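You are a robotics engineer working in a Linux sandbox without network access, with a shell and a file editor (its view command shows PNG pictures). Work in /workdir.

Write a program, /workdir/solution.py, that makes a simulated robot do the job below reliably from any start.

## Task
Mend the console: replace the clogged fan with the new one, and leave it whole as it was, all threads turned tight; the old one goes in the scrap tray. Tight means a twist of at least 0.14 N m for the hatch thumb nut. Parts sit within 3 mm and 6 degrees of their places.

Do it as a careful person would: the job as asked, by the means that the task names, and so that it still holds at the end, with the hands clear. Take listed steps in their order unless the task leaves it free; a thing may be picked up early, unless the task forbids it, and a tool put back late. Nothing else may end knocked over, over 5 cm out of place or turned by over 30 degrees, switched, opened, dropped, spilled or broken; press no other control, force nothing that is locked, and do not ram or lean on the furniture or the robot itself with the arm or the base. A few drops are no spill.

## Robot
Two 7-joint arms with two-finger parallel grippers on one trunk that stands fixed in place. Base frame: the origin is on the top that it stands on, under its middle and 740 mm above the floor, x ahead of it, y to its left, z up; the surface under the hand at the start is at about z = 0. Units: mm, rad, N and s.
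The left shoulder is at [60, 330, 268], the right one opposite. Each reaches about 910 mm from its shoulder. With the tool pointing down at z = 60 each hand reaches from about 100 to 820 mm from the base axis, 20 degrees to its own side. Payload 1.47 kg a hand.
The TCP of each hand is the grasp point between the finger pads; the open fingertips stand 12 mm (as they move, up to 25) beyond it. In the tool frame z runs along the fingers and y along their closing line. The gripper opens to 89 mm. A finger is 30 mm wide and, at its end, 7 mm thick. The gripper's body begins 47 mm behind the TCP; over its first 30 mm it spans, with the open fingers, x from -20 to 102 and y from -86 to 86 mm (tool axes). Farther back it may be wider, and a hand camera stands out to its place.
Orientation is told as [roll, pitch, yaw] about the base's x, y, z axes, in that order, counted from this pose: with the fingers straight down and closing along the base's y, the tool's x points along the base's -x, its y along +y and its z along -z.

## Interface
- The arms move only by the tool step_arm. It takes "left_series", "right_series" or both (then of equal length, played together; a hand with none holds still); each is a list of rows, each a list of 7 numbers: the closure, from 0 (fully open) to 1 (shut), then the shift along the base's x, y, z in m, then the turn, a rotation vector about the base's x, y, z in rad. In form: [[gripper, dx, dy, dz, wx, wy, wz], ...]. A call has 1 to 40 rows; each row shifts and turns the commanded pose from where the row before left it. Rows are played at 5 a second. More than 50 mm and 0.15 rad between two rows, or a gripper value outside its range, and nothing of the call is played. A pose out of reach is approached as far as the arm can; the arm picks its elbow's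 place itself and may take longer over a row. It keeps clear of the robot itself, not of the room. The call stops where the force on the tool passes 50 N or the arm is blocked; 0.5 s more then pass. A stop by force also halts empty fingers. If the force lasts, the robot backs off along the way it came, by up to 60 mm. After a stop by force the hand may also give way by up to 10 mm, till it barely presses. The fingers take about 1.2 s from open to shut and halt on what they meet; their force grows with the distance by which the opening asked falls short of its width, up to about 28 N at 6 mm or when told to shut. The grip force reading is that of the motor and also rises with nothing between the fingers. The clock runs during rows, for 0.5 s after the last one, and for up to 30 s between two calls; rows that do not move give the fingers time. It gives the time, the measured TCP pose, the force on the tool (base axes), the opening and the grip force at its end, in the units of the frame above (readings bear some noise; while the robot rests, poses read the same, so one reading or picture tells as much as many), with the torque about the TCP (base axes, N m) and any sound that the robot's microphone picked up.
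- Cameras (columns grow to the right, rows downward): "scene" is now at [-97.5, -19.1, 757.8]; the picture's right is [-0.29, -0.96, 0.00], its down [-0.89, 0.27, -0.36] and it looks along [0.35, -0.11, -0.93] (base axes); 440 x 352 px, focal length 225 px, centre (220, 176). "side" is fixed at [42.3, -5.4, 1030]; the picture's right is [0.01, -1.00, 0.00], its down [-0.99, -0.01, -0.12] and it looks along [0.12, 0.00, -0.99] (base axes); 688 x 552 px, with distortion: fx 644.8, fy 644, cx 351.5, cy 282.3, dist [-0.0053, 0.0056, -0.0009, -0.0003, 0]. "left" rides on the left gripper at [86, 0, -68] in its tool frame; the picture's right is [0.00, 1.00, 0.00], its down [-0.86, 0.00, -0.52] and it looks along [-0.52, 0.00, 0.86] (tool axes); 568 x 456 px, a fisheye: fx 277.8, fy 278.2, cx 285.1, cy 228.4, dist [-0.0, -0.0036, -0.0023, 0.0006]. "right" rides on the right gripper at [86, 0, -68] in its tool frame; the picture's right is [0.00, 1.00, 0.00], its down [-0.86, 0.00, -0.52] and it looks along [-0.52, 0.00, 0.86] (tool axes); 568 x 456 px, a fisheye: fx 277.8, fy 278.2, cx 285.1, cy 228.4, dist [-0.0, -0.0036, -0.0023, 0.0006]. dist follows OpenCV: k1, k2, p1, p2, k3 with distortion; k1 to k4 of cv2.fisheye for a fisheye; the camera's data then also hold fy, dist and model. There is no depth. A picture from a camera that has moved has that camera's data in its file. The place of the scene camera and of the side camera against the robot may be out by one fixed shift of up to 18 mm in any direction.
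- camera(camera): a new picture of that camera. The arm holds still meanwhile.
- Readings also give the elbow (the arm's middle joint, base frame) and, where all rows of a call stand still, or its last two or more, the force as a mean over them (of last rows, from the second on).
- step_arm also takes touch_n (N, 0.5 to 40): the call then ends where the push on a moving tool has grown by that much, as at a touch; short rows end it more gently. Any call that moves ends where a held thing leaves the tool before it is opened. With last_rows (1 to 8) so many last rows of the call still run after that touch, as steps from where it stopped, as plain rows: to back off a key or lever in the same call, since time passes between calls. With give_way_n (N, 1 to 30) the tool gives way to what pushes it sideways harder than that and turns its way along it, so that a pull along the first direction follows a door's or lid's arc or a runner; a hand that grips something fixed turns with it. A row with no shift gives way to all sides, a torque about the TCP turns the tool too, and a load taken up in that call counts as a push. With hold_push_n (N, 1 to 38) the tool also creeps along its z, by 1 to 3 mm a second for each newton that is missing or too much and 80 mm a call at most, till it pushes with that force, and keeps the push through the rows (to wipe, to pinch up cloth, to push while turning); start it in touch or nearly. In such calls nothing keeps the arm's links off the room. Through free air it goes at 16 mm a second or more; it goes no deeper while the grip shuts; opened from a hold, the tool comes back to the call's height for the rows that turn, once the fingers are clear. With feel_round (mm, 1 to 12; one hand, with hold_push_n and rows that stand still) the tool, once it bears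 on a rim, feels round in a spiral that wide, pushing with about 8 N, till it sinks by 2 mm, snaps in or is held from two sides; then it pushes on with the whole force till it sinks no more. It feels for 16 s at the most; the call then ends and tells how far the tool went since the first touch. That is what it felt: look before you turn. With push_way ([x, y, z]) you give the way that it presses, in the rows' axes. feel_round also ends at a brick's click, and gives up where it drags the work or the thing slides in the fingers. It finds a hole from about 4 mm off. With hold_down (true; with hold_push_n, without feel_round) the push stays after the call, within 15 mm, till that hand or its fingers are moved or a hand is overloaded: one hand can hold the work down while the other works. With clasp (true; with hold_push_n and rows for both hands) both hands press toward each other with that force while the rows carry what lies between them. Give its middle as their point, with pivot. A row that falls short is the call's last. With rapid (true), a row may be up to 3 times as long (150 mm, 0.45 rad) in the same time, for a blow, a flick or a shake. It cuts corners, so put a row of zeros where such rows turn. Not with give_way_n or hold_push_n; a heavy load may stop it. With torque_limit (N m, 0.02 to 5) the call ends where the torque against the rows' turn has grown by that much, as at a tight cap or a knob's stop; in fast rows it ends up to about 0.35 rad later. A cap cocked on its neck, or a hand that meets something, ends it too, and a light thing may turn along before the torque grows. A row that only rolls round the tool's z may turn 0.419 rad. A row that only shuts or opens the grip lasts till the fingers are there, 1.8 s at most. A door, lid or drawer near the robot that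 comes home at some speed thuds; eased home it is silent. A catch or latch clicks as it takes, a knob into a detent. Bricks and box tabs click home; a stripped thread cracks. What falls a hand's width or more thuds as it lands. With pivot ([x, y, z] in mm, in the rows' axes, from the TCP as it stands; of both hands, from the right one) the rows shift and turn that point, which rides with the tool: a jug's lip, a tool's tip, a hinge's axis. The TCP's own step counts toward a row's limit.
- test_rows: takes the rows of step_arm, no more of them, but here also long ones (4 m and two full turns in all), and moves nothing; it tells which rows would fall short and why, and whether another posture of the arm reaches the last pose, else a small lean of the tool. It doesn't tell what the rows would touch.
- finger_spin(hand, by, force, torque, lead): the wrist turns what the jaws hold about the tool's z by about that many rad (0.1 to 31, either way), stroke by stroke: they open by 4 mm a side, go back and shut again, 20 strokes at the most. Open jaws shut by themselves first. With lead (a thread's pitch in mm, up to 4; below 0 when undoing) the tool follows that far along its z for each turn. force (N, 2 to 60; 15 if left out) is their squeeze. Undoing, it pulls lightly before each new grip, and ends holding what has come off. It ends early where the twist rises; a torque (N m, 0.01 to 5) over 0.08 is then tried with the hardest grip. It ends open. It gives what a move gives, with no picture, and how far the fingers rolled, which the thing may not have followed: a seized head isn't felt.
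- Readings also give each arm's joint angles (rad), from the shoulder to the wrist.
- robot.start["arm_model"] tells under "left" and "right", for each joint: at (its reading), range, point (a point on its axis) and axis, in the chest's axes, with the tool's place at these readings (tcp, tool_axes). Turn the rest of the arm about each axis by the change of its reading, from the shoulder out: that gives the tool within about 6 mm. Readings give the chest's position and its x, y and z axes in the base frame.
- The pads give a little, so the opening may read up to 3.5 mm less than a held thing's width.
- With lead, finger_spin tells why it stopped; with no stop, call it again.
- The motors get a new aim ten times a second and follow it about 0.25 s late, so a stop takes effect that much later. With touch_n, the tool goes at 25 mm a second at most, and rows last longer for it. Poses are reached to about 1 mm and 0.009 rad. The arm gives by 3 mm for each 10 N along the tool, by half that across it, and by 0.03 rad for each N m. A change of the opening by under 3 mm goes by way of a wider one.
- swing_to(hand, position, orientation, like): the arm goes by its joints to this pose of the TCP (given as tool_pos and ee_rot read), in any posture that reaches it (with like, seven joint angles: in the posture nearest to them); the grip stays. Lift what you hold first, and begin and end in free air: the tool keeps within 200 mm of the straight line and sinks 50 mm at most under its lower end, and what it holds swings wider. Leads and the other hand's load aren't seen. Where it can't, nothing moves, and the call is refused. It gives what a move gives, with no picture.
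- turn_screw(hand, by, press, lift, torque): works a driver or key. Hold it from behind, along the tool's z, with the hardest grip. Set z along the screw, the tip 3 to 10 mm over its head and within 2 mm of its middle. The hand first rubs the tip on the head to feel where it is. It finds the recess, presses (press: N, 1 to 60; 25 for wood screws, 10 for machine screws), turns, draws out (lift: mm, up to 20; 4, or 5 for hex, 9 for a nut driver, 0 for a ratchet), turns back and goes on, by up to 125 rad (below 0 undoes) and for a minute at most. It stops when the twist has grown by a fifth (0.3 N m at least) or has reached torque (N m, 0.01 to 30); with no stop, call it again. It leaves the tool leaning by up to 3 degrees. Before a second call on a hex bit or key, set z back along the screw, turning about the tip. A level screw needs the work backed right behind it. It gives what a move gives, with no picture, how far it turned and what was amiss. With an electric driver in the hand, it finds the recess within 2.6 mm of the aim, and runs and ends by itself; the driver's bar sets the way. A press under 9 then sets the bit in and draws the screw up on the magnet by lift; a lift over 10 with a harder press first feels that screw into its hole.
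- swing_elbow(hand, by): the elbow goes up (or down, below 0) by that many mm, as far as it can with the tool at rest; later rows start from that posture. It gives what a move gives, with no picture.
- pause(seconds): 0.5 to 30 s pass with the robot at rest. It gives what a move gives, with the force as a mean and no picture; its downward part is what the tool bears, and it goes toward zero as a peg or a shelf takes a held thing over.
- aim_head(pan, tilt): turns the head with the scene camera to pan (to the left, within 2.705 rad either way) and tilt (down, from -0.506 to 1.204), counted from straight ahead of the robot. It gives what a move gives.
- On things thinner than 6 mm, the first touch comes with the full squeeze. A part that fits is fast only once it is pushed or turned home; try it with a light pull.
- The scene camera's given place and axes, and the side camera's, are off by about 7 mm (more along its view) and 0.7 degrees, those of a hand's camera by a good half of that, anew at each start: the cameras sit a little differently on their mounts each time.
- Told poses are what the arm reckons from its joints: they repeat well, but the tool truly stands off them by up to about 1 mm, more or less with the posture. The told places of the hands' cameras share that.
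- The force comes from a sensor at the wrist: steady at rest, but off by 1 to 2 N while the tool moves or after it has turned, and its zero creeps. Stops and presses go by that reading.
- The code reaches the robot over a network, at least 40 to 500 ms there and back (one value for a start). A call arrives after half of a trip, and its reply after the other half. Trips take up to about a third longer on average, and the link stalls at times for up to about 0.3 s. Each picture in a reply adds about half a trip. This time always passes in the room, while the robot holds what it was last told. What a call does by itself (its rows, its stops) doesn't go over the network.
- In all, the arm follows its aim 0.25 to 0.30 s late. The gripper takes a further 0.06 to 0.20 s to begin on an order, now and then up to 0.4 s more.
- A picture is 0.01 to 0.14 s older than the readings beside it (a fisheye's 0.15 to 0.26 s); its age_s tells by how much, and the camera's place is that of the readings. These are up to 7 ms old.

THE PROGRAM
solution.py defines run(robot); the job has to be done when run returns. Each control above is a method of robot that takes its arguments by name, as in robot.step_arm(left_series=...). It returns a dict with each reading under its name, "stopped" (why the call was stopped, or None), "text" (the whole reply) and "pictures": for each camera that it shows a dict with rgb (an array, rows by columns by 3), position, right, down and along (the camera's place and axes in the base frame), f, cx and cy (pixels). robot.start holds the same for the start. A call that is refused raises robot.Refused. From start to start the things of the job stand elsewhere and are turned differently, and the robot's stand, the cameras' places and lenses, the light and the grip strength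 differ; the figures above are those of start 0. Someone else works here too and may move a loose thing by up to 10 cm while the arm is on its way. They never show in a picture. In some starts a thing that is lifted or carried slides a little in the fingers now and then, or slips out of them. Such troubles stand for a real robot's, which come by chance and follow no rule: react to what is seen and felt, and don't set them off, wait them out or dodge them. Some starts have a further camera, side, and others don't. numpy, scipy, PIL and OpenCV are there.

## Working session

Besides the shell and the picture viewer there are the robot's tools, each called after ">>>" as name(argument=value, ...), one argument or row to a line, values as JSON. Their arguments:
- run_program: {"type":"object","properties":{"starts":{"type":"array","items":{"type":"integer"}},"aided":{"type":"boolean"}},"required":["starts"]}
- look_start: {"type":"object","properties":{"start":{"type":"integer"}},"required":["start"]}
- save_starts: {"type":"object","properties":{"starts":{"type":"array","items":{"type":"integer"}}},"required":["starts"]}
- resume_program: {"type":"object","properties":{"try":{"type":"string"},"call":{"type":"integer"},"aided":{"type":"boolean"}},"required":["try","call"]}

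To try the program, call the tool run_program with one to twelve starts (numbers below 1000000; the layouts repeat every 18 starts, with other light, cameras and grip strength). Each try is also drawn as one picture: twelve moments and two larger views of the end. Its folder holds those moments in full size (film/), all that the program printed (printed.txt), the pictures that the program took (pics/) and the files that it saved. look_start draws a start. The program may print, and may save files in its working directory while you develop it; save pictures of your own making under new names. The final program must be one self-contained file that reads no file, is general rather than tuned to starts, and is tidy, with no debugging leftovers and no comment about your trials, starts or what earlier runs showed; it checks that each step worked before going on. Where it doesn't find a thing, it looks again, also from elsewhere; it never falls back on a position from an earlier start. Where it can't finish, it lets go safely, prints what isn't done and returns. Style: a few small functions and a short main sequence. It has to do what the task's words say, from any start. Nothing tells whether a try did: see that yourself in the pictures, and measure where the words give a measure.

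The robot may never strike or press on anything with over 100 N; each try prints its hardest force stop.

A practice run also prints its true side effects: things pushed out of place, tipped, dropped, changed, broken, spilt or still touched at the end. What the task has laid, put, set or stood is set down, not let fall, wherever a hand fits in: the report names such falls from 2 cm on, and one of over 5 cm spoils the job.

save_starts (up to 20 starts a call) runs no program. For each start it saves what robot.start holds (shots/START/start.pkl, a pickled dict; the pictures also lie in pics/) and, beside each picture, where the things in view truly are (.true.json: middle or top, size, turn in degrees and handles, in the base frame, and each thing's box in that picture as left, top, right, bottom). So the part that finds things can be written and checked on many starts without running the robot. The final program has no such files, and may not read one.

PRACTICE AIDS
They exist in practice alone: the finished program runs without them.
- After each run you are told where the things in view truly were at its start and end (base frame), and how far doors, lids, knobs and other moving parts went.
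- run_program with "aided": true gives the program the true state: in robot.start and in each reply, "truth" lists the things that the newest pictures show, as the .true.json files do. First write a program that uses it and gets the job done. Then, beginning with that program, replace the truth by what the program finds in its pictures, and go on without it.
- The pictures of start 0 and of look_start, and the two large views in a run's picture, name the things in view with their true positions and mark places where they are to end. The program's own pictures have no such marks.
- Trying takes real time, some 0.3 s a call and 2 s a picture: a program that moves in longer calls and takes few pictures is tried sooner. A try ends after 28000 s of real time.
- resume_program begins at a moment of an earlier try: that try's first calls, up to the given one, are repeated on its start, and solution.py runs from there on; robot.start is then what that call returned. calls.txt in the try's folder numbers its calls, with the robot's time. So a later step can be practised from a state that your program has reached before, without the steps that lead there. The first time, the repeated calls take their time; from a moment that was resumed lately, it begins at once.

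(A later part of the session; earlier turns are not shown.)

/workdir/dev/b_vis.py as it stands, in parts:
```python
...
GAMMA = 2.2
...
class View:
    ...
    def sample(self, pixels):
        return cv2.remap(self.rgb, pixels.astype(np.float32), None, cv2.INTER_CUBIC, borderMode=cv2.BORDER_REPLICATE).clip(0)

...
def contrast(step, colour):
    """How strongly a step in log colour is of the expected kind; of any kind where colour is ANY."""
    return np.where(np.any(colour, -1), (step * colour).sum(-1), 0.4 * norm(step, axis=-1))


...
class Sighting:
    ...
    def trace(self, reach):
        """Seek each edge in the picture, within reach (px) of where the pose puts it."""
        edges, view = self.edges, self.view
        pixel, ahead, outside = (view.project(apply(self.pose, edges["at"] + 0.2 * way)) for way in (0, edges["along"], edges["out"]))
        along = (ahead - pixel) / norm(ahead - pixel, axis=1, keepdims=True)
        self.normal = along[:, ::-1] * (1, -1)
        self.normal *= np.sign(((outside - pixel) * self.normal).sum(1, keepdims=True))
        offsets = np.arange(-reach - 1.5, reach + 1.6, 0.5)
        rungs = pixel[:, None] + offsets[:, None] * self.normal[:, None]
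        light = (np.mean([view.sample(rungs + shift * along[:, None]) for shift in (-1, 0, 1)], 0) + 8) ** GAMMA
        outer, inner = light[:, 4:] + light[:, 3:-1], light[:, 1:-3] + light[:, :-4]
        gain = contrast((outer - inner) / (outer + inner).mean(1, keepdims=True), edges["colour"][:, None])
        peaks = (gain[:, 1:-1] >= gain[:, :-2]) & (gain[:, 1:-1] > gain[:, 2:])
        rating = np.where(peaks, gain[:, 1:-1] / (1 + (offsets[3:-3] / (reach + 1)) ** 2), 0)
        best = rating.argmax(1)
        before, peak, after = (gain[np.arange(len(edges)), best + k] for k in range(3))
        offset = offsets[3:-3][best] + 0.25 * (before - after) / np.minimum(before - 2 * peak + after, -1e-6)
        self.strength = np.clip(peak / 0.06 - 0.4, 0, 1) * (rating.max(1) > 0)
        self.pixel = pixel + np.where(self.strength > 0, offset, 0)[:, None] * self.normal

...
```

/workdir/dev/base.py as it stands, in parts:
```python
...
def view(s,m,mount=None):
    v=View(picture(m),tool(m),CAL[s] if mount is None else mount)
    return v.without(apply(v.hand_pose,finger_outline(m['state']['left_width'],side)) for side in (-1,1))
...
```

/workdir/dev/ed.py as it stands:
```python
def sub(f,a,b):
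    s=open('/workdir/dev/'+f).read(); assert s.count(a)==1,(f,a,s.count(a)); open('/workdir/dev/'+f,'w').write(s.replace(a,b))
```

```bash
cd /workdir/dev; cat b_arm.py; cat logwrap.py
```

```text
# ---------------------------------------------------------------- moving

TRAVEL_Z = 135.0     # what hangs from a TCP this high passes over the console
FULL_OPENING = 89.0
SPARE_OPENING = 12.0
NEAREST = 235.0      # an upright hand comes no closer to the foot of its arm
BODY = np.r_[grid(np.linspace(-20, 20, 3), np.linspace(-86, 86, 12), [47]), grid(np.linspace(-104, -30, 6), (-45, 0, 45), [45])]


class Trouble(Exception):
    """A step did not work out."""


class Hand:
    """One arm. The hand's frame has its z up along the wrist and the camera on the -x side."""

    def __init__(self, robot, side):
        self.robot, self.side, self.reply, self.closure = robot, side, robot.start, 0.0
        arm, camera = robot.start["arm_model"][side], robot.start["pictures"][side]
        self.foot, self.sense = np.array(arm["point"][0][:2]), -arm["axis"][0][2]
        axes = Rotation.from_matrix(np.transpose([camera["right"], camera["down"], camera["along"]]))
        self.mount = inv(self.pose) @ frame(camera["position"], axes.as_rotvec())

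    def read(self, name):
        return np.array(self.reply[f"{self.side}_{name}"])

    @property
    def pose(self):
        return frame(self.read("tool_pos"), Rotation.from_euler("xyz", self.read("ee_rot")).as_rotvec())

    def radius(self, pose):
        return norm(pose[:2, 3] - self.foot)

    def bearing(self, pose):
        x, y = pose[:2, 3] - self.foot
        return np.arctan2(y, x)

    def roll(self, pose):
        """How far the wrist is rolled from the middle of its range at that pose."""
        return wrap(yaw_of(pose) - np.pi - self.bearing(pose))

    def rows_through(self, goals, step, turn_step=0.145):
        """Rows from here through the goals. Each leg ends in a short row, which lands it more exactly."""
        rows, last, roll = [], self.pose, self.sense * self.read("joint angles")[6]
        for goal in goals:
            swing, yaw = wrap(self.bearing(goal) - self.bearing(last)), wrap(yaw_of(goal) - yaw_of(last))
            if abs(yaw) > 0.1:  # go round the way that ends in the middle of the wrist's range
                yaw += 2 * np.pi * round((self.roll(goal) - roll + swing - yaw) / (2 * np.pi))
            lean, shift = turn_of(inv(spin(yaw) @ last) @ goal), (goal - last)[:3, 3]
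            angle = abs(yaw) + norm(lean)
            count = int(max(norm(shift) / step, angle / turn_step)) + 1
            tail = 1 / max(norm(shift) / 3, angle / 0.03, 1)
            times = np.r_[np.linspace(0, 1 - tail, count + 1), 1] if tail < 0.5 and step > 3 else np.linspace(0, 1, count + 1)
            turns = [spin(yaw * t) @ last @ frame(turn=lean * t) for t in times]
            rows += [[self.closure, *(shift * dt / 1000), *turn_of(b @ inv(a))] for dt, a, b in zip(np.diff(times), turns, turns[1:])]
            last, roll = goal, roll + yaw - swing
        return np.array(rows).tolist()

    def way_to(self, goal):
        """Up to travel height, across and down."""
        up = [at_height(self.pose, TRAVEL_Z)] if self.pose[2, 3] < TRAVEL_Z - 5 else []
        return up + ([at_height(goal, TRAVEL_Z)] if goal[2, 3] < TRAVEL_Z - 5 else []) + [goal]

    def reaches(self, goal):
        reply = self.robot.test_rows(**{f"{self.side}_series": self.rows_through(self.way_to(goal), 80, 0.3)})
        return "every row is in reach" in reply["text"]

    def play(self, rows, **options):
        """Tells whether the rows ran to their end."""
        for first in range(0, len(rows), 40):
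            self.reply = self.robot.step_arm(**{f"{self.side}_series": rows[first:first + 40]}, **options)
            if self.reply["stopped"]:
                return False
        return True

    def still(self, count):
        return [[self.closure, 0, 0, 0, 0, 0, 0]] * count

    def command(self, name, **arguments):
        self.reply = getattr(self.robot, name)(hand=self.side, **arguments)
        return self.reply["text"]

    def travel(self, goal):
        if not self.play(self.rows_through(self.way_to(goal), 40) + self.still(2)):
            raise Trouble(f"the arm was stopped: {self.reply['stopped']}")
        x, y = self.read("elbow")[:2] - self.foot
        if abs(y * np.cos(self.bearing(goal)) - x * np.sin(self.bearing(goal))) > 50:
            self.command("swing_elbow", by=200)

    def feel(self, *goals, force=4, step=2.5):
        """Move gently through the goals. Tells whether it got there without a touch."""
        return self.play(self.rows_through(goals, step), touch_n=force)

    def aim_opening(self, width):
        """The fingers go there with the next move."""
        self.closure = float(np.clip(1 - width / FULL_OPENING, 0, 1))

    def set_opening(self, width):
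        self.aim_opening(width)
        self.play(self.still(1))

    def look(self):
        view = View(self.robot.camera(camera=self.side)["pictures"][self.side], self.pose, self.mount)
        return view.without(apply(self.pose, finger_outline(self.read("width"), side)) for side in (-1, 1))




# ---- dev only ----
import time as _time, traceback as _tb, builtins as _bi
_log = open('log.txt', 'w')
def log(*a):
    _log.write(' '.join(str(x) for x in a) + '\n'); _log.flush()
def print(*a):
    log('PRINT', *a); _bi.print(*a)
def _brief(r, hand):
    keys = [('t', 'time_s')] + [(a, hand + k) for a, k in (('p', '_tool_pos'), ('r', '_ee_rot'), ('F', '_contact_force'), ('T', '_ft_torque'), ('w', '_width'))]
    s = ' '.join(f"{a}={r.get(k)}".replace(', ', ',') for a, k in keys)
    q = r.get(hand + '_joint angles')
    if q: s += f' q237={q[1]:.1f},{q[2]:.1f},{q[6]:.1f} e=' + ','.join('%.0f' % v for v in r[hand + '_elbow'])
    extra = [l for l in r['text'].split('\n') if l and not l.startswith(('time_s', 'left_', 'right_', 'chest', 'head pan', 'left joints', 'right joints'))]
    return s + (' | ' + ' / '.join(extra) if extra else '')
class _Proxy:
    def __init__(s, robot): s._r = robot; s.start = robot.start; s.Refused = robot.Refused; s.n = 0; s.last = robot.start; s.tag = ''
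    def __getattr__(s, name):
        def call(**kw):
            s.n += 1
            r = getattr(s._r, name)(**kw)
            hand = 'right' if 'right_series' in kw or kw.get('hand') == 'right' else 'left'
            opts = {k: v for k, v in kw.items() if not k.endswith('_series') and k != 'hand'}
            if name == 'camera':
                log(f'#{s.n} PIC')
                import json
                with open('meta.jsonl', 'a') as f:
                    f.write(json.dumps({'n': s.n, 'state': {k: v for k, v in s.last.items() if k.startswith('left_')}, 'truth': r.get('truth'), 'tag': getattr(s, 'tag', '')}) + '\n')
            elif name == 'test_rows':
                log(f'#{s.n} test', r['text'][:150].replace('\n', ' '))
            else:
                s.last = r
                rows = kw.get(hand + '_series')
                d = f"{len(rows)}r c{rows[-1][0]:.2f} d={np.round(np.sum(rows, 0)[1:4] * 1000, 1).tolist()}".replace(', ', ',') if rows else name
                log(f'#{s.n}', hand[0], d, opts or '', _brief(r, hand))
            return r
        return call
_run = run
def run(robot):
    try:
        _run(_Proxy(robot))
    except Exception:
        log(_tb.format_exc()); raise
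def _wrap(cls, name, show):
    f = getattr(cls, name) if isinstance(cls, type) else cls[name]
    def g(*a, **k):
        t = _time.process_time(); r = f(*a, **k); log('   >', name, show(a, r), '%.1fs' % (_time.process_time() - t)); return r
    if isinstance(cls, type): setattr(cls, name, g)
    else: cls[name] = g
def _p(p): return 'None' if p is None else '[%.1f %.1f %.1f] yaw %.1f tilt %.1f' % (*p[:3, 3], np.degrees(yaw_of(p)), np.degrees(tilt_of(p)))
if 'Bench' in globals():
    _wrap(Bench, 'sight', lambda a, r: f'{a[2].name} ' + (f'{r.score:.2f} {_p(r.pose)}' if r else 'NOT SEEN'))
    _wrap(Bench, 'locate', lambda a, r: f'{a[1].name} {_p(a[1].pose)}')
    _wrap(globals(), 'merge', lambda a, r: _p(r))
    _wrap(globals(), 'calibrate', lambda a, r: '%s res %.2f' % (_p(inv(a[2]) @ r[0]), r[1]))
    _wrap(globals(), 'plan_grasp', lambda a, r: f'{_p(r)} roll {a[0].hand.roll(r):.2f}')
    _wrap(globals(), 'parking_place', lambda a, r: _p(r))
    _wrap(globals(), 'measure_hold', lambda a, r: _p(a[0].hold))
    _wrap(globals(), 'line_up', lambda a, r: _p(r))
    _wrap(globals(), 'is_home', lambda a, r: f'{a[1].name} {r} {_p(inv(a[1].home) @ a[1].pose)}')
    _persist = persist
    def persist(bench, step, *things):
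        log('=== STEP', step.__name__, *[t.name for t in things]); bench.hand.robot.tag = ' '.join([step.__name__] + [t.name for t in things]); return _persist(bench, step, *things)
```

```bash
cd /workdir/dev; cat b_job.py
```

```text
# ---------------------------------------------------------------- knowing where things are

FAINT, CLEAR = 0.5, 0.68  # the scores from which a sighting counts: where it is expected, and elsewhere
LEVELS = (5, 30, 55, 76)  # heights at which a part may come to lie
TILTS = [turn for turn in 0.33 * grid(range(-2, 3), range(-2, 3), [0]) if norm(turn) < 0.8]
LOOKOUTS = [frame((x, y, z), (0, 0, np.pi)) for x, z in ((315, 300), (380, 230)) for y in (100, -120, 320, -300)]


class Bench:
    """The things of the job, and the hand that looks for them."""

    def __init__(self, hand):
        self.hand, self.held, self.hold, self.lookouts = hand, None, None, cycle(LOOKOUTS)
        self.board, self.tray, self.console = make_board(), make_tray(), make_console()
        self.hatch, self.filter, self.duct = make_hatch(self.console), make_filter(self.console), make_duct(self.console)
        self.nuts = [make_nut(self.hatch, x) for x in (-75, 75)]
        self.clogged_fan, self.new_fan = make_clogged_fan(self.tray), make_new_fan(self.console)
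        self.parts = [self.clogged_fan, self.new_fan, self.duct, self.filter, self.hatch, *self.nuts]

    def others(self, thing):
        return [other for other in (self.board, self.tray, self.console, *self.parts) if other is not thing and other.pose is not None]

    def terrain(self, points, without):
        """How high things reach under these points. The leaflet leans back behind the board."""
        leaflet = 1.9 * (apply(inv(self.board.pose), points)[:, 0] - 130) if self.board.pose is not None else 0
        return np.max([np.maximum(leaflet, np.zeros(len(points))), *(thing.heights(points) for thing in self.others(without))], 0)

    def has_room(self, hand_pose, part):
        """Whether the gripper is clear of all else when it takes or leaves a part at that pose."""
        fingers = [finger_outline(part.width + spare, side) for spare in (0, SPARE_OPENING + 4) for side in (-1, 1)]
        points = apply(hand_pose, np.concatenate([BODY, *fingers]))
        return (points[:, 2] > self.terrain(points, part)).all()

    def leeway(self, thing):
        return RESTING if thing not in self.parts else UPRIGHT if thing.is_nut else FREE

    def unhidden(self, view, thing):
        """The view less what lies over a part, or stands higher than some other thing."""
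        top, height = thing.pose[2, 3] + thing.edges["at"][:, 2].max(), min if thing in self.parts else max
        return view.without(other.corners for other in self.others(thing) if height(other.corners[:, 2]) > top - 1)

    def is_possible(self, view, thing, pose):
        """A part can't be where the colour is wrong, inside something, or where a like part is."""
        if thing not in self.parts:
            return True
        twins = [part for part in self.others(thing) if part.width == thing.width]
        buried = self.terrain(pose[None, :3, 3], thing)[0] > pose[2, 3] + 20
        return has_tint(view, thing, pose) and not buried and all(distance(pose, twin.pose) > 15 for twin in twins)

    def tilted_planes(self, view, part):
        """Planes in which a part may lean on something, in tiles all over the near ground of a view."""
        for x, y, z in grid(range(-140, 141, 70), range(-140, 141, 70), LEVELS):
            tile = frame((*apply(view.hand_pose, (x - 50, y, 0))[:2], z + 6), (0, 0, yaw_of(part.pose)))
            ground = self.terrain(apply(tile, patch((60, 60))), part)
            if ground.min() - 15 < z < ground.max() + 30 and view.shows(view.project(tile[:3, 3])):
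                yield from (tile @ frame(turn=tilt) for tilt in TILTS)

    def guesses(self, view, thing):
        """Poses to try, ever farther afield, each lot with the score that it needs."""
        def likeliest(poses):
            possible = (pose for pose in poses if self.is_possible(view, thing, pose))
            return [guess for pose in islice(possible, 12) for guess in guesses_near(view, thing, pose)]

        yield FAINT, [thing.pose]
        yield FAINT, guesses_near(view, thing, thing.pose)
        levels = LEVELS if thing in self.parts else [thing.pose[2, 3]]
        planes = [frame((*view.hand_pose[:2, 3], z), (0, 0, yaw_of(thing.pose))) for z in levels]
        yield CLEAR, likeliest(guesses_in(view, thing, planes, 1.3 * (view.pose[2, 3] - levels[0]), 6))
        if thing in self.parts and not thing.is_nut and self.board.pose is not None:
            yield CLEAR, likeliest(guesses_in(view, thing, self.tilted_planes(view, thing), 36, 1))

    def sight(self, view, thing):
        """Seek a thing in a view and note where it is. Gives the sighting, or None."""
        view, best = self.unhidden(view, thing), None
        for least, guesses in self.guesses(view, thing):
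            for guess in guesses:
                found = Sighting(view, thing.edges, guess, self.leeway(thing))
                if found.score > max(least, best.score if best else 0) and self.is_possible(view, thing, found.pose):
                    best = found
            if best and best.score > CLEAR:
                break
        thing.pose = best.pose if best else thing.pose
        return best

    def confirm(self, view, thing):
        """Make sure that a view shows a thing where it was."""
        found = Sighting(self.unhidden(view, thing), thing.edges, thing.pose, STAYING)
        if found.score < FAINT:
            raise Trouble(f"the {thing.name} is no longer where it was")
        thing.pose = found.pose

    def viewpoint(self, pose, angle, height=85):
        """An upright hand over that pose, rolled by angle, and drawn back as far as the arm needs."""
        hand = self.hand
        back = max(0, NEAREST + 10 - hand.radius(pose)) / max(np.cos(angle), 0.7)
        above = frame((*pose[:2, 3], max(TRAVEL_Z, pose[2, 3] + height)), (0, 0, hand.bearing(pose) + np.pi + angle))
        viewpoint = above @ frame((-back, 0, 0))
        while not self.has_room(viewpoint, self.duct):
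            viewpoint = raised(viewpoint, 20)
        return viewpoint

    def search(self, thing):
        """Look for a thing round where it was, and then all over the table."""
        spot = at_height(thing.pose, 0)
        places = ((0, -0.8, 220), (0, 0.8, 220), (100, 0, 150), (-100, 0, 150)) if spot[:2, 3].any() else ()
        nearby = [self.viewpoint(frame((0, y, 0)) @ spot, angle, height) for y, angle, height in places]
        for lookout in chain(nearby, islice(self.lookouts, len(LOOKOUTS))):
            self.hand.travel(lookout)
            if self.sight(self.hand.look(), thing):
                return
        raise Trouble(f"the {thing.name} is nowhere to be seen")

    def locate(self, thing):
        """Find a thing exactly: in two close views, from different sides, that agree. Gives the last view."""
        last = None
        for angle in (0.6, -0.6, 0.6, -0.6, -1.5, -0.4, 1.5, 0.4):
            self.hand.travel(self.viewpoint(thing.pose, angle))
            view = self.hand.look()
            found = self.sight(view, thing)
            if not found:
                self.search(thing)
            elif last and (pose := merge([last, found], self.leeway(thing))) is not None:
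                thing.pose = self.settled(thing, pose) if thing in self.parts else level(pose)
                return view
            last = found
        raise Trouble(f"the {thing.name} could not be made out clearly")

    def settled(self, part, pose):
        """The pose, set exactly level if it lies flat on something."""
        for z in (part.home[2, 3], self.terrain(pose[None, :3, 3], part)[0]):
            if abs(pose[2, 3] - z) < 1.8 and tilt_of(pose) < 0.06:
                return at_height(level(pose), z)
        return pose

    def calibrate(self):
        """Find the hatch of the closed console and calibrate the camera on it. Gives a view from high over it."""
        hand, hatch, sightings = self.hand, self.hatch, []
        hatch.pose = frame((0, 0, 74))
        self.search(hatch)
        for y, angle, height in ((0, 0, 220), (0, -2, 95), (-70, 0, 95), (70, 0, 95), (0, 2, 95)):
            hand.travel(self.viewpoint(frame((0, y, 0)) @ hatch.pose, angle, height))
            sightings.append(self.sight(hand.look(), hatch))
        if not all(sightings):
            raise Trouble("the hatch went out of sight")
        mount, hatch.pose, misfit = fit_mount(sightings, at_height(level(hatch.pose), 74), hand.mount)
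        if misfit > 0.4:
            raise Trouble("the views of the hatch don't agree")
        hand.mount = mount
        return sightings[0].view

    def survey(self):
        """Find everything."""
        view, hatch, console = self.calibrate(), self.hatch, self.console
        ways_round = (hatch.pose @ turn @ inv(hatch.seat) for turn in hatch.turns())
        console.pose = max(ways_round, key=lambda pose: Sighting(view, console.edges, pose, RESTING).score)
        for part in (self.duct, self.filter, hatch, *self.nuts):
            part.pose = part.home
        self.clogged_fan.pose = self.new_fan.home
        for thing, z in ((self.board, 0), (self.tray, 6), (self.new_fan, 6)):
            thing.pose = frame((0, 0, z))
            if not self.sight(view, thing):
                self.search(thing)
        self.locate(self.tray)
        self.locate(self.new_fan)


# ---------------------------------------------------------------- handling parts

LEANS = (0, -0.2, 0.2, -0.35, 0.35, -0.5, 0.5, -0.65, 0.65)
START_ROLL = 1.5   # leaves the wrist room for its strokes on a nut
THREAD = 6.5       # how far over its seat a nut meets its thread
TIGHT_TORQUE = 0.3


def first_workable(bench, part, hand_poses):
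    """The first of these poses at which the hand has room and which the arm reaches, or None."""
    hand = bench.hand
    return next((pose for pose in hand_poses if abs(hand.roll(pose)) < 2.7 and bench.has_room(pose, part) and hand.reaches(pose)), None)


def plan_grasp(bench, part):
    """The plainest grasp that works."""
    choices = []
    for turn, lean, extra in product(part.turns(), LEANS, (0, 4)):
        pivot = frame((0, 0, 8 + extra + 15 * abs(np.sin(lean))), (0, lean, 0))
        grasp = part.pose @ turn @ pivot @ frame((0, 0, part.grip_height - 8))
        awkwardness = 4 * abs(lean) + extra / 4 + tilt_of(grasp) + 0.2 * abs(bench.hand.roll(grasp) + START_ROLL * part.is_nut)
        choices.append((awkwardness, grasp))
    grasp = first_workable(bench, part, (grasp for _, grasp in sorted(choices, key=lambda choice: choice[0])))
    if grasp is None:
        raise Trouble(f"the {part.name} lies where the fingers can't take it")
    return grasp


def take(bench, part):
    """Grip a part that has just been located, undo it if it is on its stud, and lift it."""
    hand = bench.hand
    hand.aim_opening(part.width + SPARE_OPENING)
    grasp = plan_grasp(bench, part)
    hold = inv(grasp) @ part.pose
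    hand.travel(raised(grasp, 60))
    bench.confirm(hand.look(), part)
    grasp = part.pose @ inv(hold)
    hand.play(hand.rows_through([raised(grasp, 30)], 20))
    if not hand.feel(grasp, force=5, step=4) and hand.pose[2, 3] > grasp[2, 3] + 1.5:
        raise Trouble(f"the fingers met something on their way down to the {part.name}")
    hand.set_opening(0)
    if abs(hand.read("width") - part.width) > 3.5:
        raise Trouble(f"the fingers did not close on the {part.name}")
    if part.is_nut and norm((part.pose - part.home)[:2, 3]) < 4:
        unscrew(hand, part)
    else:
        hold[[0, 2], 3] = apply(inv(hand.pose), part.pose[:3, 3])[[0, 2]]
    bench.held, bench.hold = part, hold
    if not hand.feel(raised(hand.pose, 28), force=8, step=4):
        raise Trouble(f"the {part.name} did not come up")


def unscrew(hand, nut):
    nut.tight = False
    if not any("come off" in hand.command("finger_spin", by=-31, lead=-1) for _ in range(6)):
        raise Trouble("the thumb nut does not come off")
    hand.aim_opening(0)


def screw_tight(hand, nut, seated_z):
    """Turn until the twist has been reached twice running."""
    reached = 0
    for _ in range(8):
        text = hand.command("finger_spin", by=31, lead=1, torque=TIGHT_TORQUE, force=28)
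        reached = reached + 1 if "rose to the torque" in text else 0
        if reached == 2 or hand.pose[2, 3] < seated_z - 2.5:
            break
    nut.tight = reached == 2


def is_holding(bench):
    return bench.held is not None and abs(bench.hand.read("width") - bench.held.width) < 8


def release(bench):
    """Open the fingers and draw them up."""
    hand = bench.hand
    hand.set_opening(bench.held.width + SPARE_OPENING if bench.held else max(hand.read("width"), 34))
    bench.held = None
    hand.travel(at_height(hand.pose, max(TRAVEL_Z, hand.pose[2, 3])))


def free_places(bench, part):
    """Free places on the board, or for a nut on the console's top. Roomy ones and near ones come first."""
    hand, board = bench.hand, bench.board
    top = bench.console.pose[2, 3] + 68 if part.is_nut else board.pose[2, 3] + 6
    points = apply(board.pose, grid(range(-100, 101, 10), range(-360, 361, 10), [0]))
    spots = [frame((x, y, top)) for x, y, _ in points[np.abs(bench.terrain(points, part) - top) < 1]]
    spots = sorted((spot for spot in spots if hand.radius(spot) > NEAREST), key=lambda spot: distance(spot, hand.pose))
    for margin, spot, quarters in product((25, 12), spots, (0, 1, -1, 2)):
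        place = spot @ spin(yaw_of(hand.pose @ bench.hold) + quarters * QUARTER)
        if bench.terrain(apply(place, patch(part.half + margin)), part).max() < top + 1:
            if bench.terrain(apply(place, patch(np.minimum(part.half, 25) + 8)), part).min() > top - 1:
                yield place


def park(bench, part):
    hand = bench.hand
    goal = first_workable(bench, part, (place @ inv(bench.hold) for place in free_places(bench, part)))
    if goal is None:
        raise Trouble(f"there is no free place for the {part.name}")
    hand.travel(raised(goal, 20))
    if hand.feel(raised(goal, -8)) or not is_holding(bench) or hand.pose[2, 3] > goal[2, 3] + 16:
        raise Trouble(f"the {part.name} did not come down on its place")
    part.pose = goal @ bench.hold
    release(bench)


def measure_hold(bench, view):
    """Measure how the held part sits in the fingers, in which it may have slid."""
    part = bench.held
    along_fingers = 0.02 if part.is_nut else 5  # a nut is too small to tell this from a slide
    leeway = np.r_[np.abs(bench.hold[:3, :3]).T @ (along_fingers, 0.02, 2), 0.005, 0.005, 0.01]
    found = best_of(Sighting(view, part.edges, view.hand_pose @ raised(bench.hold, -slid), leeway) for slid in range(-3, 15, 3))
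    if found.score < FAINT or (part.is_nut and distance(found.pose, view.hand_pose) > part.grip_height + 5):
        raise Trouble(f"the {part.name} sits badly in the fingers")
    part.pose, bench.hold = found.pose, level(inv(view.hand_pose) @ found.pose)


def line_up(bench, part):
    """Bring the held part over its place, if it can the same way round as it was. Gives the pose in which it is to go in."""
    hand, goals = bench.hand, [part.home @ turn @ inv(bench.hold) for turn in part.turns()]
    if part.is_nut:
        goals.sort(key=lambda goal: abs(hand.roll(goal) - START_ROLL))
    goal = first_workable(bench, part, goals)
    if goal is None:
        raise Trouble(f"the hand can't get at the place of the {part.name}")
    turn = inv(part.home) @ goal @ bench.hold
    hand.travel(raised(goal, part.lead_in + 17))
    view = hand.look()
    measure_hold(bench, view)
    bench.confirm(view, part.support)
    return level(part.home @ turn)


def install(bench, part):
    """Lower the held part onto its place, press it home, and screw it tight if it is a nut."""
    hand, place = bench.hand, line_up(bench, part)
    goal = place @ inv(bench.hold)
    stop = raised(goal, THREAD * part.is_nut)
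    hand.feel(raised(goal, part.lead_in + 4), raised(stop, -2))
    feeling = {"feel_round": 3} if hand.pose[2, 3] > stop[2, 3] + 1.5 else {}
    hand.play(hand.still(5), hold_push_n=8, **feeling)
    if hand.pose[2, 3] > stop[2, 3] + 1.5:
        measure_hold(bench, hand.look())
    if not is_holding(bench) or (hand.pose @ bench.hold)[2, 3] > (stop @ inv(goal) @ place)[2, 3] + 1.5:
        raise Trouble(f"the {part.name} did not go down onto its place")
    if part.is_nut:
        screw_tight(hand, part, goal[2, 3])
    part.pose = place
    release(bench)


def is_home(bench, part):
    offset = inv(part.home) @ part.pose
    if part.support is bench.tray:
        return (np.abs(offset[:3, 3]) < (35, 45, 20)).all()
    square = tilt_of(offset) < 0.05 and (part.tight if part.is_nut else abs(wrap(yaw_of(offset), part.period)) < 0.07)
    return square and norm(offset[:2, 3]) < 2.2 and abs(offset[2, 3]) < 1.8


def let_go(bench):
    """End with an empty hand, clear of everything. What is still held is set down first."""
    hand, part = bench.hand, bench.held
    if is_holding(bench) and hand.feel(at_height(hand.pose, max(TRAVEL_Z, hand.pose[2, 3] + 4)), force=8, step=4):
        with suppress(Trouble):
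            return park(bench, part)
    if is_holding(bench):
        hand.feel(at_height(hand.pose, 0))
        part.pose = hand.pose @ bench.hold
    elif part:  # it fell somewhere on the way
        part.pose = frame((*(hand.pose - part.pose)[:2, 3] / 2, 0)) @ part.pose
    release(bench)


def persist(bench, step, *things):
    """Do a step, and after a mishap begin it anew."""
    for _ in range(7):
        try:
            return step(bench, *things)
        except (Trouble, bench.hand.robot.Refused) as trouble:
            print(f"Trying again: {trouble}.")
            let_go(bench)
    raise Trouble("it went wrong too often")


def set_aside(bench, part):
    bench.locate(part)
    take(bench, part)
    park(bench, part)


def put_in_place(bench, part):
    bench.locate(part.support)
    bench.locate(part)
    if is_home(bench, part):
        return
    take(bench, part)
    if tilt_of(bench.hold) > 0.02:  # taken at a slant: set it down where it can be taken squarely
        park(bench, part)
        bench.locate(part)
        take(bench, part)
    install(bench, part)
    bench.confirm(bench.locate(part), part.support)
    if not is_home(bench, part):
        raise Trouble(f"the {part.name} does not sit right")


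def run(robot):
    Hand(robot, "right").travel(frame((270, -540, 300), (0, 0, -2.0)))
    bench = Bench(Hand(robot, "left"))
    covers, fans = [*bench.nuts, bench.hatch, bench.filter, bench.duct], [bench.clogged_fan, bench.new_fan]
    steps = [("find the console, the tray and the new fan", Bench.survey)]
    steps += [(f"take off the {part.name}", set_aside, part) for part in covers]
    steps += [(f"put the {part.name} in its place", put_in_place, part) for part in fans + covers[::-1]]
    steps += [("see that the clogged fan is still in the tray", put_in_place, bench.clogged_fan)]
    try:
        while steps:
            persist(bench, *steps[0][1:])
            steps.pop(0)
        bench.hand.travel(LOOKOUTS[0])
        print("The console is mended.")
    except (Trouble, robot.Refused) as trouble:
        print(f"Stopped, as {trouble}. Not done: " + "; ".join(step[0] for step in steps) + ".")
```

```bash
cd /workdir/dev; cat base.py; echo ------; cat t22.py; echo ------; cat t27.py; echo -----; cat t18.py; echo ----; cat data.py; cat ed.py build.sh short.sh
```

```text
import sys,time,pickle,os,collections; sys.path.insert(0,'/workdir/dev')
from data import *
for f in ('b_geo','b_mod','b_vis','b_arm','b_job'): exec(open(f'/workdir/dev/{f}.py').read())
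np.set_printoptions(precision=2,suppress=True,linewidth=200)
_c=make_console(); _h=make_hatch(_c); _t=make_tray(); _o=make_clogged_fan(_t); _n=make_new_fan(_c)
K=dict(console=_c,hatch=_h,nut=make_nut(_h,75),filter=make_filter(_c),duct=make_duct(_c),old=_o,new=_n,tray=_t,board=make_board())
NAMES={'nut':'hatch thumb nut','hatch':'service hatch','filter':'dust filter','duct':'orange air duct','new':'new fan','old':'clogged fan'}
def tool(m): st=m['state']; return frame(st['left_tool_pos'],Rotation.from_euler('xyz',st['left_ee_rot']).as_rotvec())
def well(s):
    t=[t for t in metas(f'017_start{s}')[1]['truth'] if t['name']=='service hatch'][0]; return frame((*t['centre'][:2],6))
def told(m):
    p=picture(m); return inv(tool(m))@frame(p['position'],Rotation.from_matrix(np.array([p['right'],p['down'],p['along']]).T).as_rotvec())
CAL=pickle.load(open('/workdir/dev/cal.pkl','rb')) if os.path.exists('/workdir/dev/cal.pkl') else {}
def view(s,m,mount=None):
    v=View(picture(m),tool(m),CAL[s] if mount is None else mount)
    return v.without(apply(v.hand_pose,finger_outline(m['state']['left_width'],side)) for side in (-1,1))
class FakeHand: foot=np.array([60,330.])
def bench_for(W,mount=None):
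    b=Bench(FakeHand()); b.console.pose=W.copy(); b.board.pose=at_height(W@frame((25,15,0)),0); b.tray.pose=W@frame((-30,-270,0)); return b
def part_of(b,k): return dict(nut=b.nuts[0],hatch=b.hatch,filter=b.filter,duct=b.duct,new=b.new_fan,old=b.clogged_fan,console=b.console,tray=b.tray,board=b.board)[k]
def sight_near(v,th,near,lw): return best_of(Sighting(v,th.edges,g,lw) for g in guesses_near(v,th,near))
def topview(v,pose,half,res,z=0):
    xs=np.arange(half[0],-half[0]-1e-6,-res); ys=np.arange(half[1],-half[1]-1e-6,-res)
    return v.sample(v.project(apply(pose,grid(xs,ys,[z]))).reshape(len(xs),len(ys),2))
def overlay(f,h=110,k=2,z=8):
    v=f.view; pose=f.pose; rgb=v.rgb.copy(); rgb[v.clear==0]=rgb[v.clear==0]*.7+(0,0,40)
    if h is None: c=np.array([0,0]); im=rgb; h=0
    else:
        c=v.project(apply(pose,[0,0,z])).astype(int); im=cv2.copyMakeBorder(rgb,h,h,h,h,0)[c[1]:c[1]+2*h,c[0]:c[0]+2*h]
        if im.shape[:2]!=(2*h,2*h): return np.zeros((int(2*h*k),int(2*h*k),3))
    im=cv2.resize(255*(im/255)**0.7,None,fx=k,fy=k,interpolation=cv2.INTER_CUBIC)
    if f.score:
        ok=f.strength*(np.abs(f.misfits(pose))<.8)
        for p,o in zip((v.project(apply(pose,f.edges['at']))-c+h+.5)*k-.5,ok): cv2.circle(im,tuple(np.rint(p).astype(int).tolist()),1,(255*(1-o),255*o,0),-1)
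    return im
def tpose(k,t):
    z=t['centre'][2]-max(b[2] for b in K[k].blocks)/2
    for lv in (0,6,10,34,49,61,74,77):
        if abs(z-lv)<=1.01: z=lv
    return frame((t['centre'][0],t['centre'][1],z),(0,0,np.radians(t['yaw'])))
def cases(k,prefix,starts=STARTS):
    for s in starts:
        for m in metas(f'017_start{s}'):
            if m['tag'].startswith(prefix):
                c=[t for t in m['truth'] if t['name']==NAMES[k]]
                if not c: continue
                t=min(c,key=lambda t:norm(np.array(t['centre'][:2])-tool(m)[:2,3]))
                if norm(np.array(t['centre'][:2])-tool(m)[:2,3])<40: yield s,m,t
------
from base import *
for s in (1,2,3,4,5,6,7,8,10,11,12,13):
    m=tagged(f'017_start{s}','survey')[0]; v=view(s,m); b=bench_for(well(s)); W=well(s); print(s,end=' ')
    b.board.pose=b.tray.pose=None; b.hatch.pose=b.hatch.home
    for k,z,name in (('board',0,'beige kit board'),('tray',6,'scrap tray'),('new',6,'new fan')):
        th=part_of(b,k); th.pose=frame((0,0,z)); t=([t for t in m['truth'] if t['name']==name and 'centre' in t]+[dict(centre=(0,0,0))])[0]; t0=time.time()
        f=b.sight(v,th); print(k,'%.2f'%f.score if f else None,(f.pose[:3,3]-t['centre']).round(0) if f else '','%.0f'%np.degrees(yaw_of(th.pose)),'%.0fs'%(time.time()-t0),end='; ')
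        if not f and k=='board': th.pose=at_height(W@frame((25,15,0)),0)
    print('console',[round(Sighting(v,b.console.edges,W@t,RESTING).score,2) for t in (frame(),spin(np.pi))])
------
from base import *
for GAMMA in (1.0,1.6,2.2):
  print('gamma',GAMMA)
  for k,off in (('board',frame((25,15,-6))),('tray',frame((-30,-270,0))),('console',frame())):
    acc=collections.defaultdict(list); sc=[]
    for s in (1,2,3,4,5,6,7,8,10,11,12,13):
        m=tagged(f'017_start{s}','survey')[0]; b=bench_for(well(s)); b.hatch.pose=b.hatch.home; th=part_of(b,k); v=b.unhidden(view(s,m),th)
        f=Sighting(v,th.edges,well(s)@off,RESTING); sc.append(f.score); e=f.edges; mm=-f.misfits(well(s)@off)/np.sqrt(f.strength+1e-9)
        for g in np.unique(e['feature']):
          for o in ([None] if k=='console' else SIDES):
            ok=(e['feature']==g)&(True if o is None else e['out'][:,:2]@o>0)
            if ok.sum()>4 and (f.strength[ok]>.3).any(): acc[(int(g),None if o is None else tuple(o.tolist()))].append((np.median(mm[ok&(f.strength>.3)]),f.strength[ok].mean()))
    print(' ',k,np.array(sc),{g:'%.2f±%.2f s%.2f'%(np.mean(a,0)[0],np.std(a,0)[0],np.mean(a,0)[1]) for g,a in acc.items()})
-----
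from base import *
def tintv(v,th,p): return np.log(v.sample(v.project(apply(p,th.tint[0]))[None])[0]+16).mean(0)@th.tint[1] if th.tint else 0
for k,prefixes in (('nut',('hover nut','put nut','seated nut')),('hatch',('hover hatch','put hatch')),('filter',('hover filter',)),('duct',('hover duct',)),('new',('hover new','seated fan')),('old',('hover old','put old'))):
  for prefix in prefixes:
    th=K[k]; out=[]
    for s,m,t in cases(k,prefix):
        v=view(s,m); T=tpose(k,t)
        f=sight_near(v,th,T@frame((3,-2,0)),UPRIGHT if k=='nut' else FREE)
        g=Sighting(v,th.edges,at_height(level(f.pose),T[2,3]),STAYING)
        w=max(Sighting(v,th.edges,T@frame(d),FREE).score for d in ((5,0,0),(10,0,0),(-5,0,0),(0,6,0)) if k=='hatch' or d[0]==10)
        out.append([f.score,tintv(v,th,f.pose),*(f.pose-T)[:3,3],tilt_of(f.pose),g.score,w])
    if not out: continue
    o=np.array(out); print(k,prefix,len(o),'score',np.sort(o[:,0])[[0,1,len(o)//2]],'stay',o[:,6].min().round(2),'shifted',np.sort(o[:,7])[-2:],'tint',o[:,1].min().round(2),'maxerr',np.abs(o[:,2:6]).max(0),'mean dz %.2f'%o[:,4].mean())
for s in (1,2,3,4,5,6,7,8,10,11,12,13):
    m=tagged(f'017_start{s}','survey')[0]; v=view(s,m); b=bench_for(well(s)); W=well(s); print(s,end=' ')
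    b.board.pose=b.tray.pose=None
    for k,z,name in (('board',0,'beige kit board'),('tray',6,'scrap tray'),('new',6,'new fan')):
        th=part_of(b,k); th.pose=frame((0,0,z)); t=([t for t in m['truth'] if t['name']==name and 'centre' in t]+[dict(centre=(0,0,0))])[0]; t0=time.time()
        f=b.sight(v,th); print(k,'%.2f'%f.score if f else None,(f.pose[:3,3]-t['centre']).round(0) if f else '','%.0f'%np.degrees(yaw_of(th.pose)),'%.0fs'%(time.time()-t0),end='; ')
        if not f and k=='board': th.pose=at_height(W@frame((25,15,0)),0)
    print('console',[round(Sighting(v,b.console.edges,W@t,RESTING).score,2) for t in (frame(),spin(np.pi))])
----
import json, glob, cv2, numpy as np
def metas(run):
    d=sorted(glob.glob(f'/workdir/runs/{run}'))[0]
    out=[json.loads(l) for l in open(d+'/meta.jsonl')]
    fs=sorted(glob.glob(d+'/pics/*_left.png'),key=lambda f:int(f.split('/')[-1].split('_')[0]))[-len(out):]
    for m,f in zip(out,fs): m['file']=f
    return out
def picture(m):
    p=json.load(open(m['file'][:-4]+'.json')); p['rgb']=cv2.imread(m['file'])[:,:,::-1].copy(); return p
def tagged(run,tag): return [m for m in metas(run) if m['tag']==tag]
def sheet(ims,cols,name='g',labels=None):
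    ims=[np.ascontiguousarray(np.clip(i,0,255).astype(np.uint8)[:,:,::-1]) for i in ims]
    for i,l in zip(ims,labels or []): cv2.putText(i,str(l),(3,13),0,0.45,(0,255,255),1)
    while len(ims)%cols: ims.append(np.zeros_like(ims[0]))
    cv2.imwrite(f'/workdir/pics/{name}.png',np.vstack([np.hstack(ims[i:i+cols]) for i in range(0,len(ims),cols)]))
STARTS=[1,3,5,6,7,8,10,11,12]
def sub(f,a,b):
    s=open('/workdir/dev/'+f).read(); assert s.count(a)==1,(f,a,s.count(a)); open('/workdir/dev/'+f,'w').write(s.replace(a,b))
#!/bin/bash
cd /workdir/dev; cat b_geo.py b_mod.py b_vis.py b_arm.py b_job.py "$@" > /workdir/solution.py; python3 -m pyflakes /workdir/solution.py 2>/dev/null; python3 -c "import ast;ast.parse(open('/workdir/solution.py').read())"; wc -l /workdir/solution.py
#!/bin/bash
sed -E 's/the force on the tool changed by as much as was asked; the commanded pose now lies on the row.s line, as far along as the tool got/touch/; s/ q237=[^ ]* e=[^ ]*//; s/ t=[0-9.]*//; s/; the commanded pose.*//; s/ \(left hand\)//' "$@" | cut -c1-260
```

```bash
cd /workdir/dev; sed -i 's/^for GAMMA in (1.0,1.6,2.2):/import base\nfor GAMMA in (1.0,1.6,2.2):\n  base.GAMMA=GAMMA/' t27.py; timeout 300 python3 -u t27.py
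```

```text
gamma 1.0
  board [0.54 0.57 0.59 0.51 0.63 0.61 0.55 0.51 0.67 0.66 0.72 0.54] {(0, (1, 0)): '-0.12±0.35 s0.62', (0, (-1, 0)): '-0.02±0.34 s0.56', (0, (0, 1)): '-0.35±0.32 s0.54', (0, (0, -1)): '-0.06±0.23 s0.65'}
  tray [0.94 0.95 0.96 0.96 0.93 0.94 0.95 0.96 0.96 0.96 0.96 0.95] {(0, (1, 0)): '-0.18±0.51 s0.98', (1, (-1, 0)): '0.41±0.35 s1.00', (3, (0, -1)): '0.24±0.17 s1.00', (2, (0, 1)): '-1.55±0.00 s1.00'}
  console [0.68 0.67 0.71 0.62 0.64 0.72 0.71 0.66 0.81 0.83 0.59 0.74] {(1, None): '-0.31±0.35 s0.92', (2, None): '0.10±0.17 s0.77', (3, None): '0.05±0.27 s0.99'}
gamma 1.6
  board [0.75 0.74 0.83 0.61 0.7  0.81 0.74 0.84 0.83 0.93 0.75 0.83] {(0, (1, 0)): '-0.54±0.34 s0.88', (0, (-1, 0)): '-0.38±0.30 s0.93', (0, (0, 1)): '-0.87±0.31 s0.79', (0, (0, -1)): '-0.34±0.20 s0.93'}
  tray [0.95 0.93 0.96 0.7  0.76 0.96 0.84 0.96 0.94 0.96 0.78 0.87] {(0, (1, 0)): '0.25±0.50 s0.97', (1, (-1, 0)): '0.67±0.37 s1.00', (3, (0, -1)): '0.50±0.16 s1.00', (2, (0, 1)): '-1.28±0.00 s1.00'}
  console [0.65 0.63 0.65 0.57 0.56 0.65 0.72 0.7  0.74 0.7  0.63 0.68] {(1, None): '-0.60±0.21 s0.70', (2, None): '0.12±0.15 s0.91', (3, None): '0.14±0.27 s1.00'}
gamma 2.2
  board [0.5  0.56 0.4  0.37 0.4  0.63 0.66 0.63 0.69 0.55 0.63 0.46] {(0, (1, 0)): '-1.32±0.52 s0.68', (0, (0, 1)): '-1.27±0.29 s0.90', (0, (0, -1)): '-0.07±0.47 s0.72', (0, (-1, 0)): '0.02±0.64 s0.39'}
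  tray [0.39 0.53 0.82 0.41 0.53 0.49 0.73 0.67 0.85 0.52 0.55 0.79] {(0, (1, 0)): '0.38±0.91 s0.75', (1, (-1, 0)): '0.83±0.39 s0.99', (3, (0, -1)): '0.68±0.17 s1.00', (2, (0, 1)): '-1.12±0.00 s1.00'}
  console [0.65 0.47 0.6  0.48 0.41 0.63 0.69 0.71 0.67 0.66 0.56 0.48] {(1, None): '-0.68±0.20 s0.57', (2, None): '0.14±0.15 s0.94', (3, None): '0.23±0.26 s1.00'}
```

```bash
cd /workdir/dev; python3 - <<'E'
from ed import sub
sub('b_vis.py','''        light = (np.mean([view.sample(rungs + shift * along[:, None]) for shift in (-1, 0, 1)], 0) + 8) ** GAMMA
        outer, inner = light[:, 4:] + light[:, 3:-1], light[:, 1:-3] + light[:, :-4]
        gain = contrast((outer - inner) / (outer + inner).mean(1, keepdims=True), edges["colour"][:, None])
''','''        power = np.where(np.ptp(edges["colour"], axis=1) > 0, 1, GAMMA)[:, None, None]  # brightness blurs as light does, hue doesn't
        light = (np.mean([view.sample(rungs + shift * along[:, None]) for shift in (-1, 0, 1)], 0) + 8) ** power
        outer, inner = light[:, 4:] + light[:, 3:-1], light[:, 1:-3] + light[:, :-4]
        gain = contrast((outer - inner) / (outer + inner).mean(1, keepdims=True) * GAMMA / power, edges["colour"][:, None])
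''')
E
sed -i 's/for GAMMA in (1.0,1.6,2.2):/for GAMMA in (2.2,):/' t27.py; timeout 300 python3 -u t27.py; timeout 500 python3 -u t18.py
```

```text
gamma 2.2
  board [0.95 0.96 1.   0.97 0.99 1.   0.94 1.   1.   1.   1.   0.99] {(0, (1, 0)): '-0.12±0.35 s1.00', (0, (-1, 0)): '-0.02±0.34 s0.95', (0, (0, 1)): '-0.36±0.31 s1.00', (0, (0, -1)): '-0.07±0.23 s1.00'}
  tray [0.95 0.96 0.96 0.96 0.93 0.94 0.96 0.96 0.96 0.96 0.96 0.96] {(0, (1, 0)): '-0.18±0.50 s0.99', (1, (-1, 0)): '0.41±0.36 s1.00', (3, (0, -1)): '0.24±0.17 s1.00', (2, (0, 1)): '-1.55±0.00 s1.00'}
  console [0.76 0.71 0.73 0.57 0.56 0.77 0.78 0.74 0.88 0.79 0.59 0.73] {(1, None): '-0.35±0.47 s0.92', (2, None): '0.14±0.15 s0.93', (3, None): '0.23±0.26 s1.00'}
nut hover nut 38 score [0.67 0.7  0.85] stay 0.26 shifted [0.42 0.43] tint 0.0 maxerr [1.7  2.92 3.91 0.  ] mean dz 0.70
nut put nut 18 score [0.76 0.78 0.86] stay 0.3 shifted [0.37 0.4 ] tint 0.0 maxerr [0.81 2.36 3.34 0.  ] mean dz 0.92
nut seated nut 16 score [0.73 0.74 0.91] stay 0.19 shifted [0.34 0.36] tint 0.0 maxerr [1.87 2.35 4.04 0.  ] mean dz -0.05
hatch hover hatch 18 score [0.83 0.85 0.97] stay 0.84 shifted [0.65 0.65] tint 0.0 maxerr [1.09 0.91 0.7  0.01] mean dz -0.14
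hatch put hatch 9 score [0.85 0.87 0.91] stay 0.86 shifted [0.59 0.62] tint 0.0 maxerr [0.8  0.99 0.42 0.01] mean dz -0.17
filter hover filter 18 score [0.95 0.96 0.98] stay 0.91 shifted [0.56 0.57] tint 1.57 maxerr [1.2  1.78 2.51 0.03] mean dz -1.67
duct hover duct 18 score [0.76 0.77 0.95] stay 0.93 shifted [0.48 0.53] tint 2.41 maxerr [0.9  1.15 1.3  0.05] mean dz -0.20
new hover new 4 score [0.98 0.99 0.99] stay 0.98 shifted [0.43 0.48] tint 2.05 maxerr [0.81 0.27 0.36 0.01] mean dz 0.11
new seated fan 4 score [0.71 0.76 0.79] stay 0.65 shifted [0.4  0.44] tint 2.08 maxerr [0.95 1.42 1.77 0.08] mean dz 0.58
old hover old 9 score [0.88 0.88 0.9 ] stay 0.88 shifted [0.39 0.45] tint 0.0 maxerr [0.77 0.43 0.5  0.01] mean dz -0.16
old put old 4 score [0.93 0.94 0.94] stay 0.93 shifted [0.36 0.41] tint 0.0 maxerr [0.38 0.5  0.57 0.01] mean dz -0.09
1 board 0.80 [-0. -0. -3.] 0 4s; tray 0.96 [ 257. -176.    6.] -0 1s; new 0.94 [ 4. -0. -3.] -19 9s; console [np.float64(0.32), np.float64(0.1)]
2 board 0.81 [-1. -1. -3.] -0 4s; tray 0.87 [ -3.  40. -14.] 0 1s; new 0.95 [ 0. -1. -7.] -35 9s; console [np.float64(0.57), np.float64(0.16)]
3 board 0.87 [ 1. -1. -3.] 0 4s; tray 0.96 [ -0.  -1. -14.] 1 1s; new 0.94 [ 2. -0. -7.] 19 9s; console [np.float64(0.52), np.float64(0.18)]
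4 board 0.81 [-0.  0. -3.] 0 4s; tray 0.96 [ -1.  -0. -14.] 0 1s; new 0.95 [-0.  0. -7.] 29 8s; console [np.float64(0.55), np.float64(0.16)]
5 board 0.84 [ 0.  0. -3.] 0 4s; tray 0.93 [ -0.  -1. -14.] 1 1s; new 0.95 [ 0.  1. -6.] 9 9s; console [np.float64(0.54), np.float64(0.12)]
6 board 0.91 [-1. -0. -3.] 0 4s; tray 0.92 [ -0.  -3. -14.] -0 1s; new 0.83 [-1.  0. -6.] -1 9s; console [np.float64(0.49), np.float64(0.21)]
7 board 0.78 [-0. -1. -3.] 0 4s; tray 0.85 [ -2.  42. -14.] 1 1s; new 0.94 [ 1. -0. -7.] -31 8s; console [np.float64(0.54), np.float64(0.2)]
8 board 0.83 [ 0.  0. -3.] 0 4s; tray 0.96 [  0.   0. -14.] 0 1s; new 0.95 [-0.  1. -7.] -45 9s; console [np.float64(0.37), np.float64(0.13)]
10 board 0.85 [ 0. -1. -3.] 0 4s; tray 0.96 [  0.  -1. -14.] 0 1s; new 0.94 [ 0.  0. -7.] -7 9s; console [np.float64(0.6), np.float64(0.19)]
11 board 0.84 [ 1. -1. -3.] 0 4s; tray 0.96 [  1.  -1. -14.] 0 1s; new 0.95 [ 1. -0. -7.] 34 9s; console [np.float64(0.61), np.float64(0.19)]
12 board 0.85 [-0. -1. -3.] -0 4s; tray 0.96 [ 256. -177.    6.] -0 1s; new 0.94 [ 0. -1. -6.] -20 8s; console [np.float64(0.59), np.float64(0.11)]
13 board 0.83 [-0. -0. -3.] -0 4s; tray 0.96 [ -2.  -1. -14.] 0 1s; new 0.94 [ 0.  0. -6.] -13 9s; console [np.float64(0.56), np.float64(0.12)]
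```

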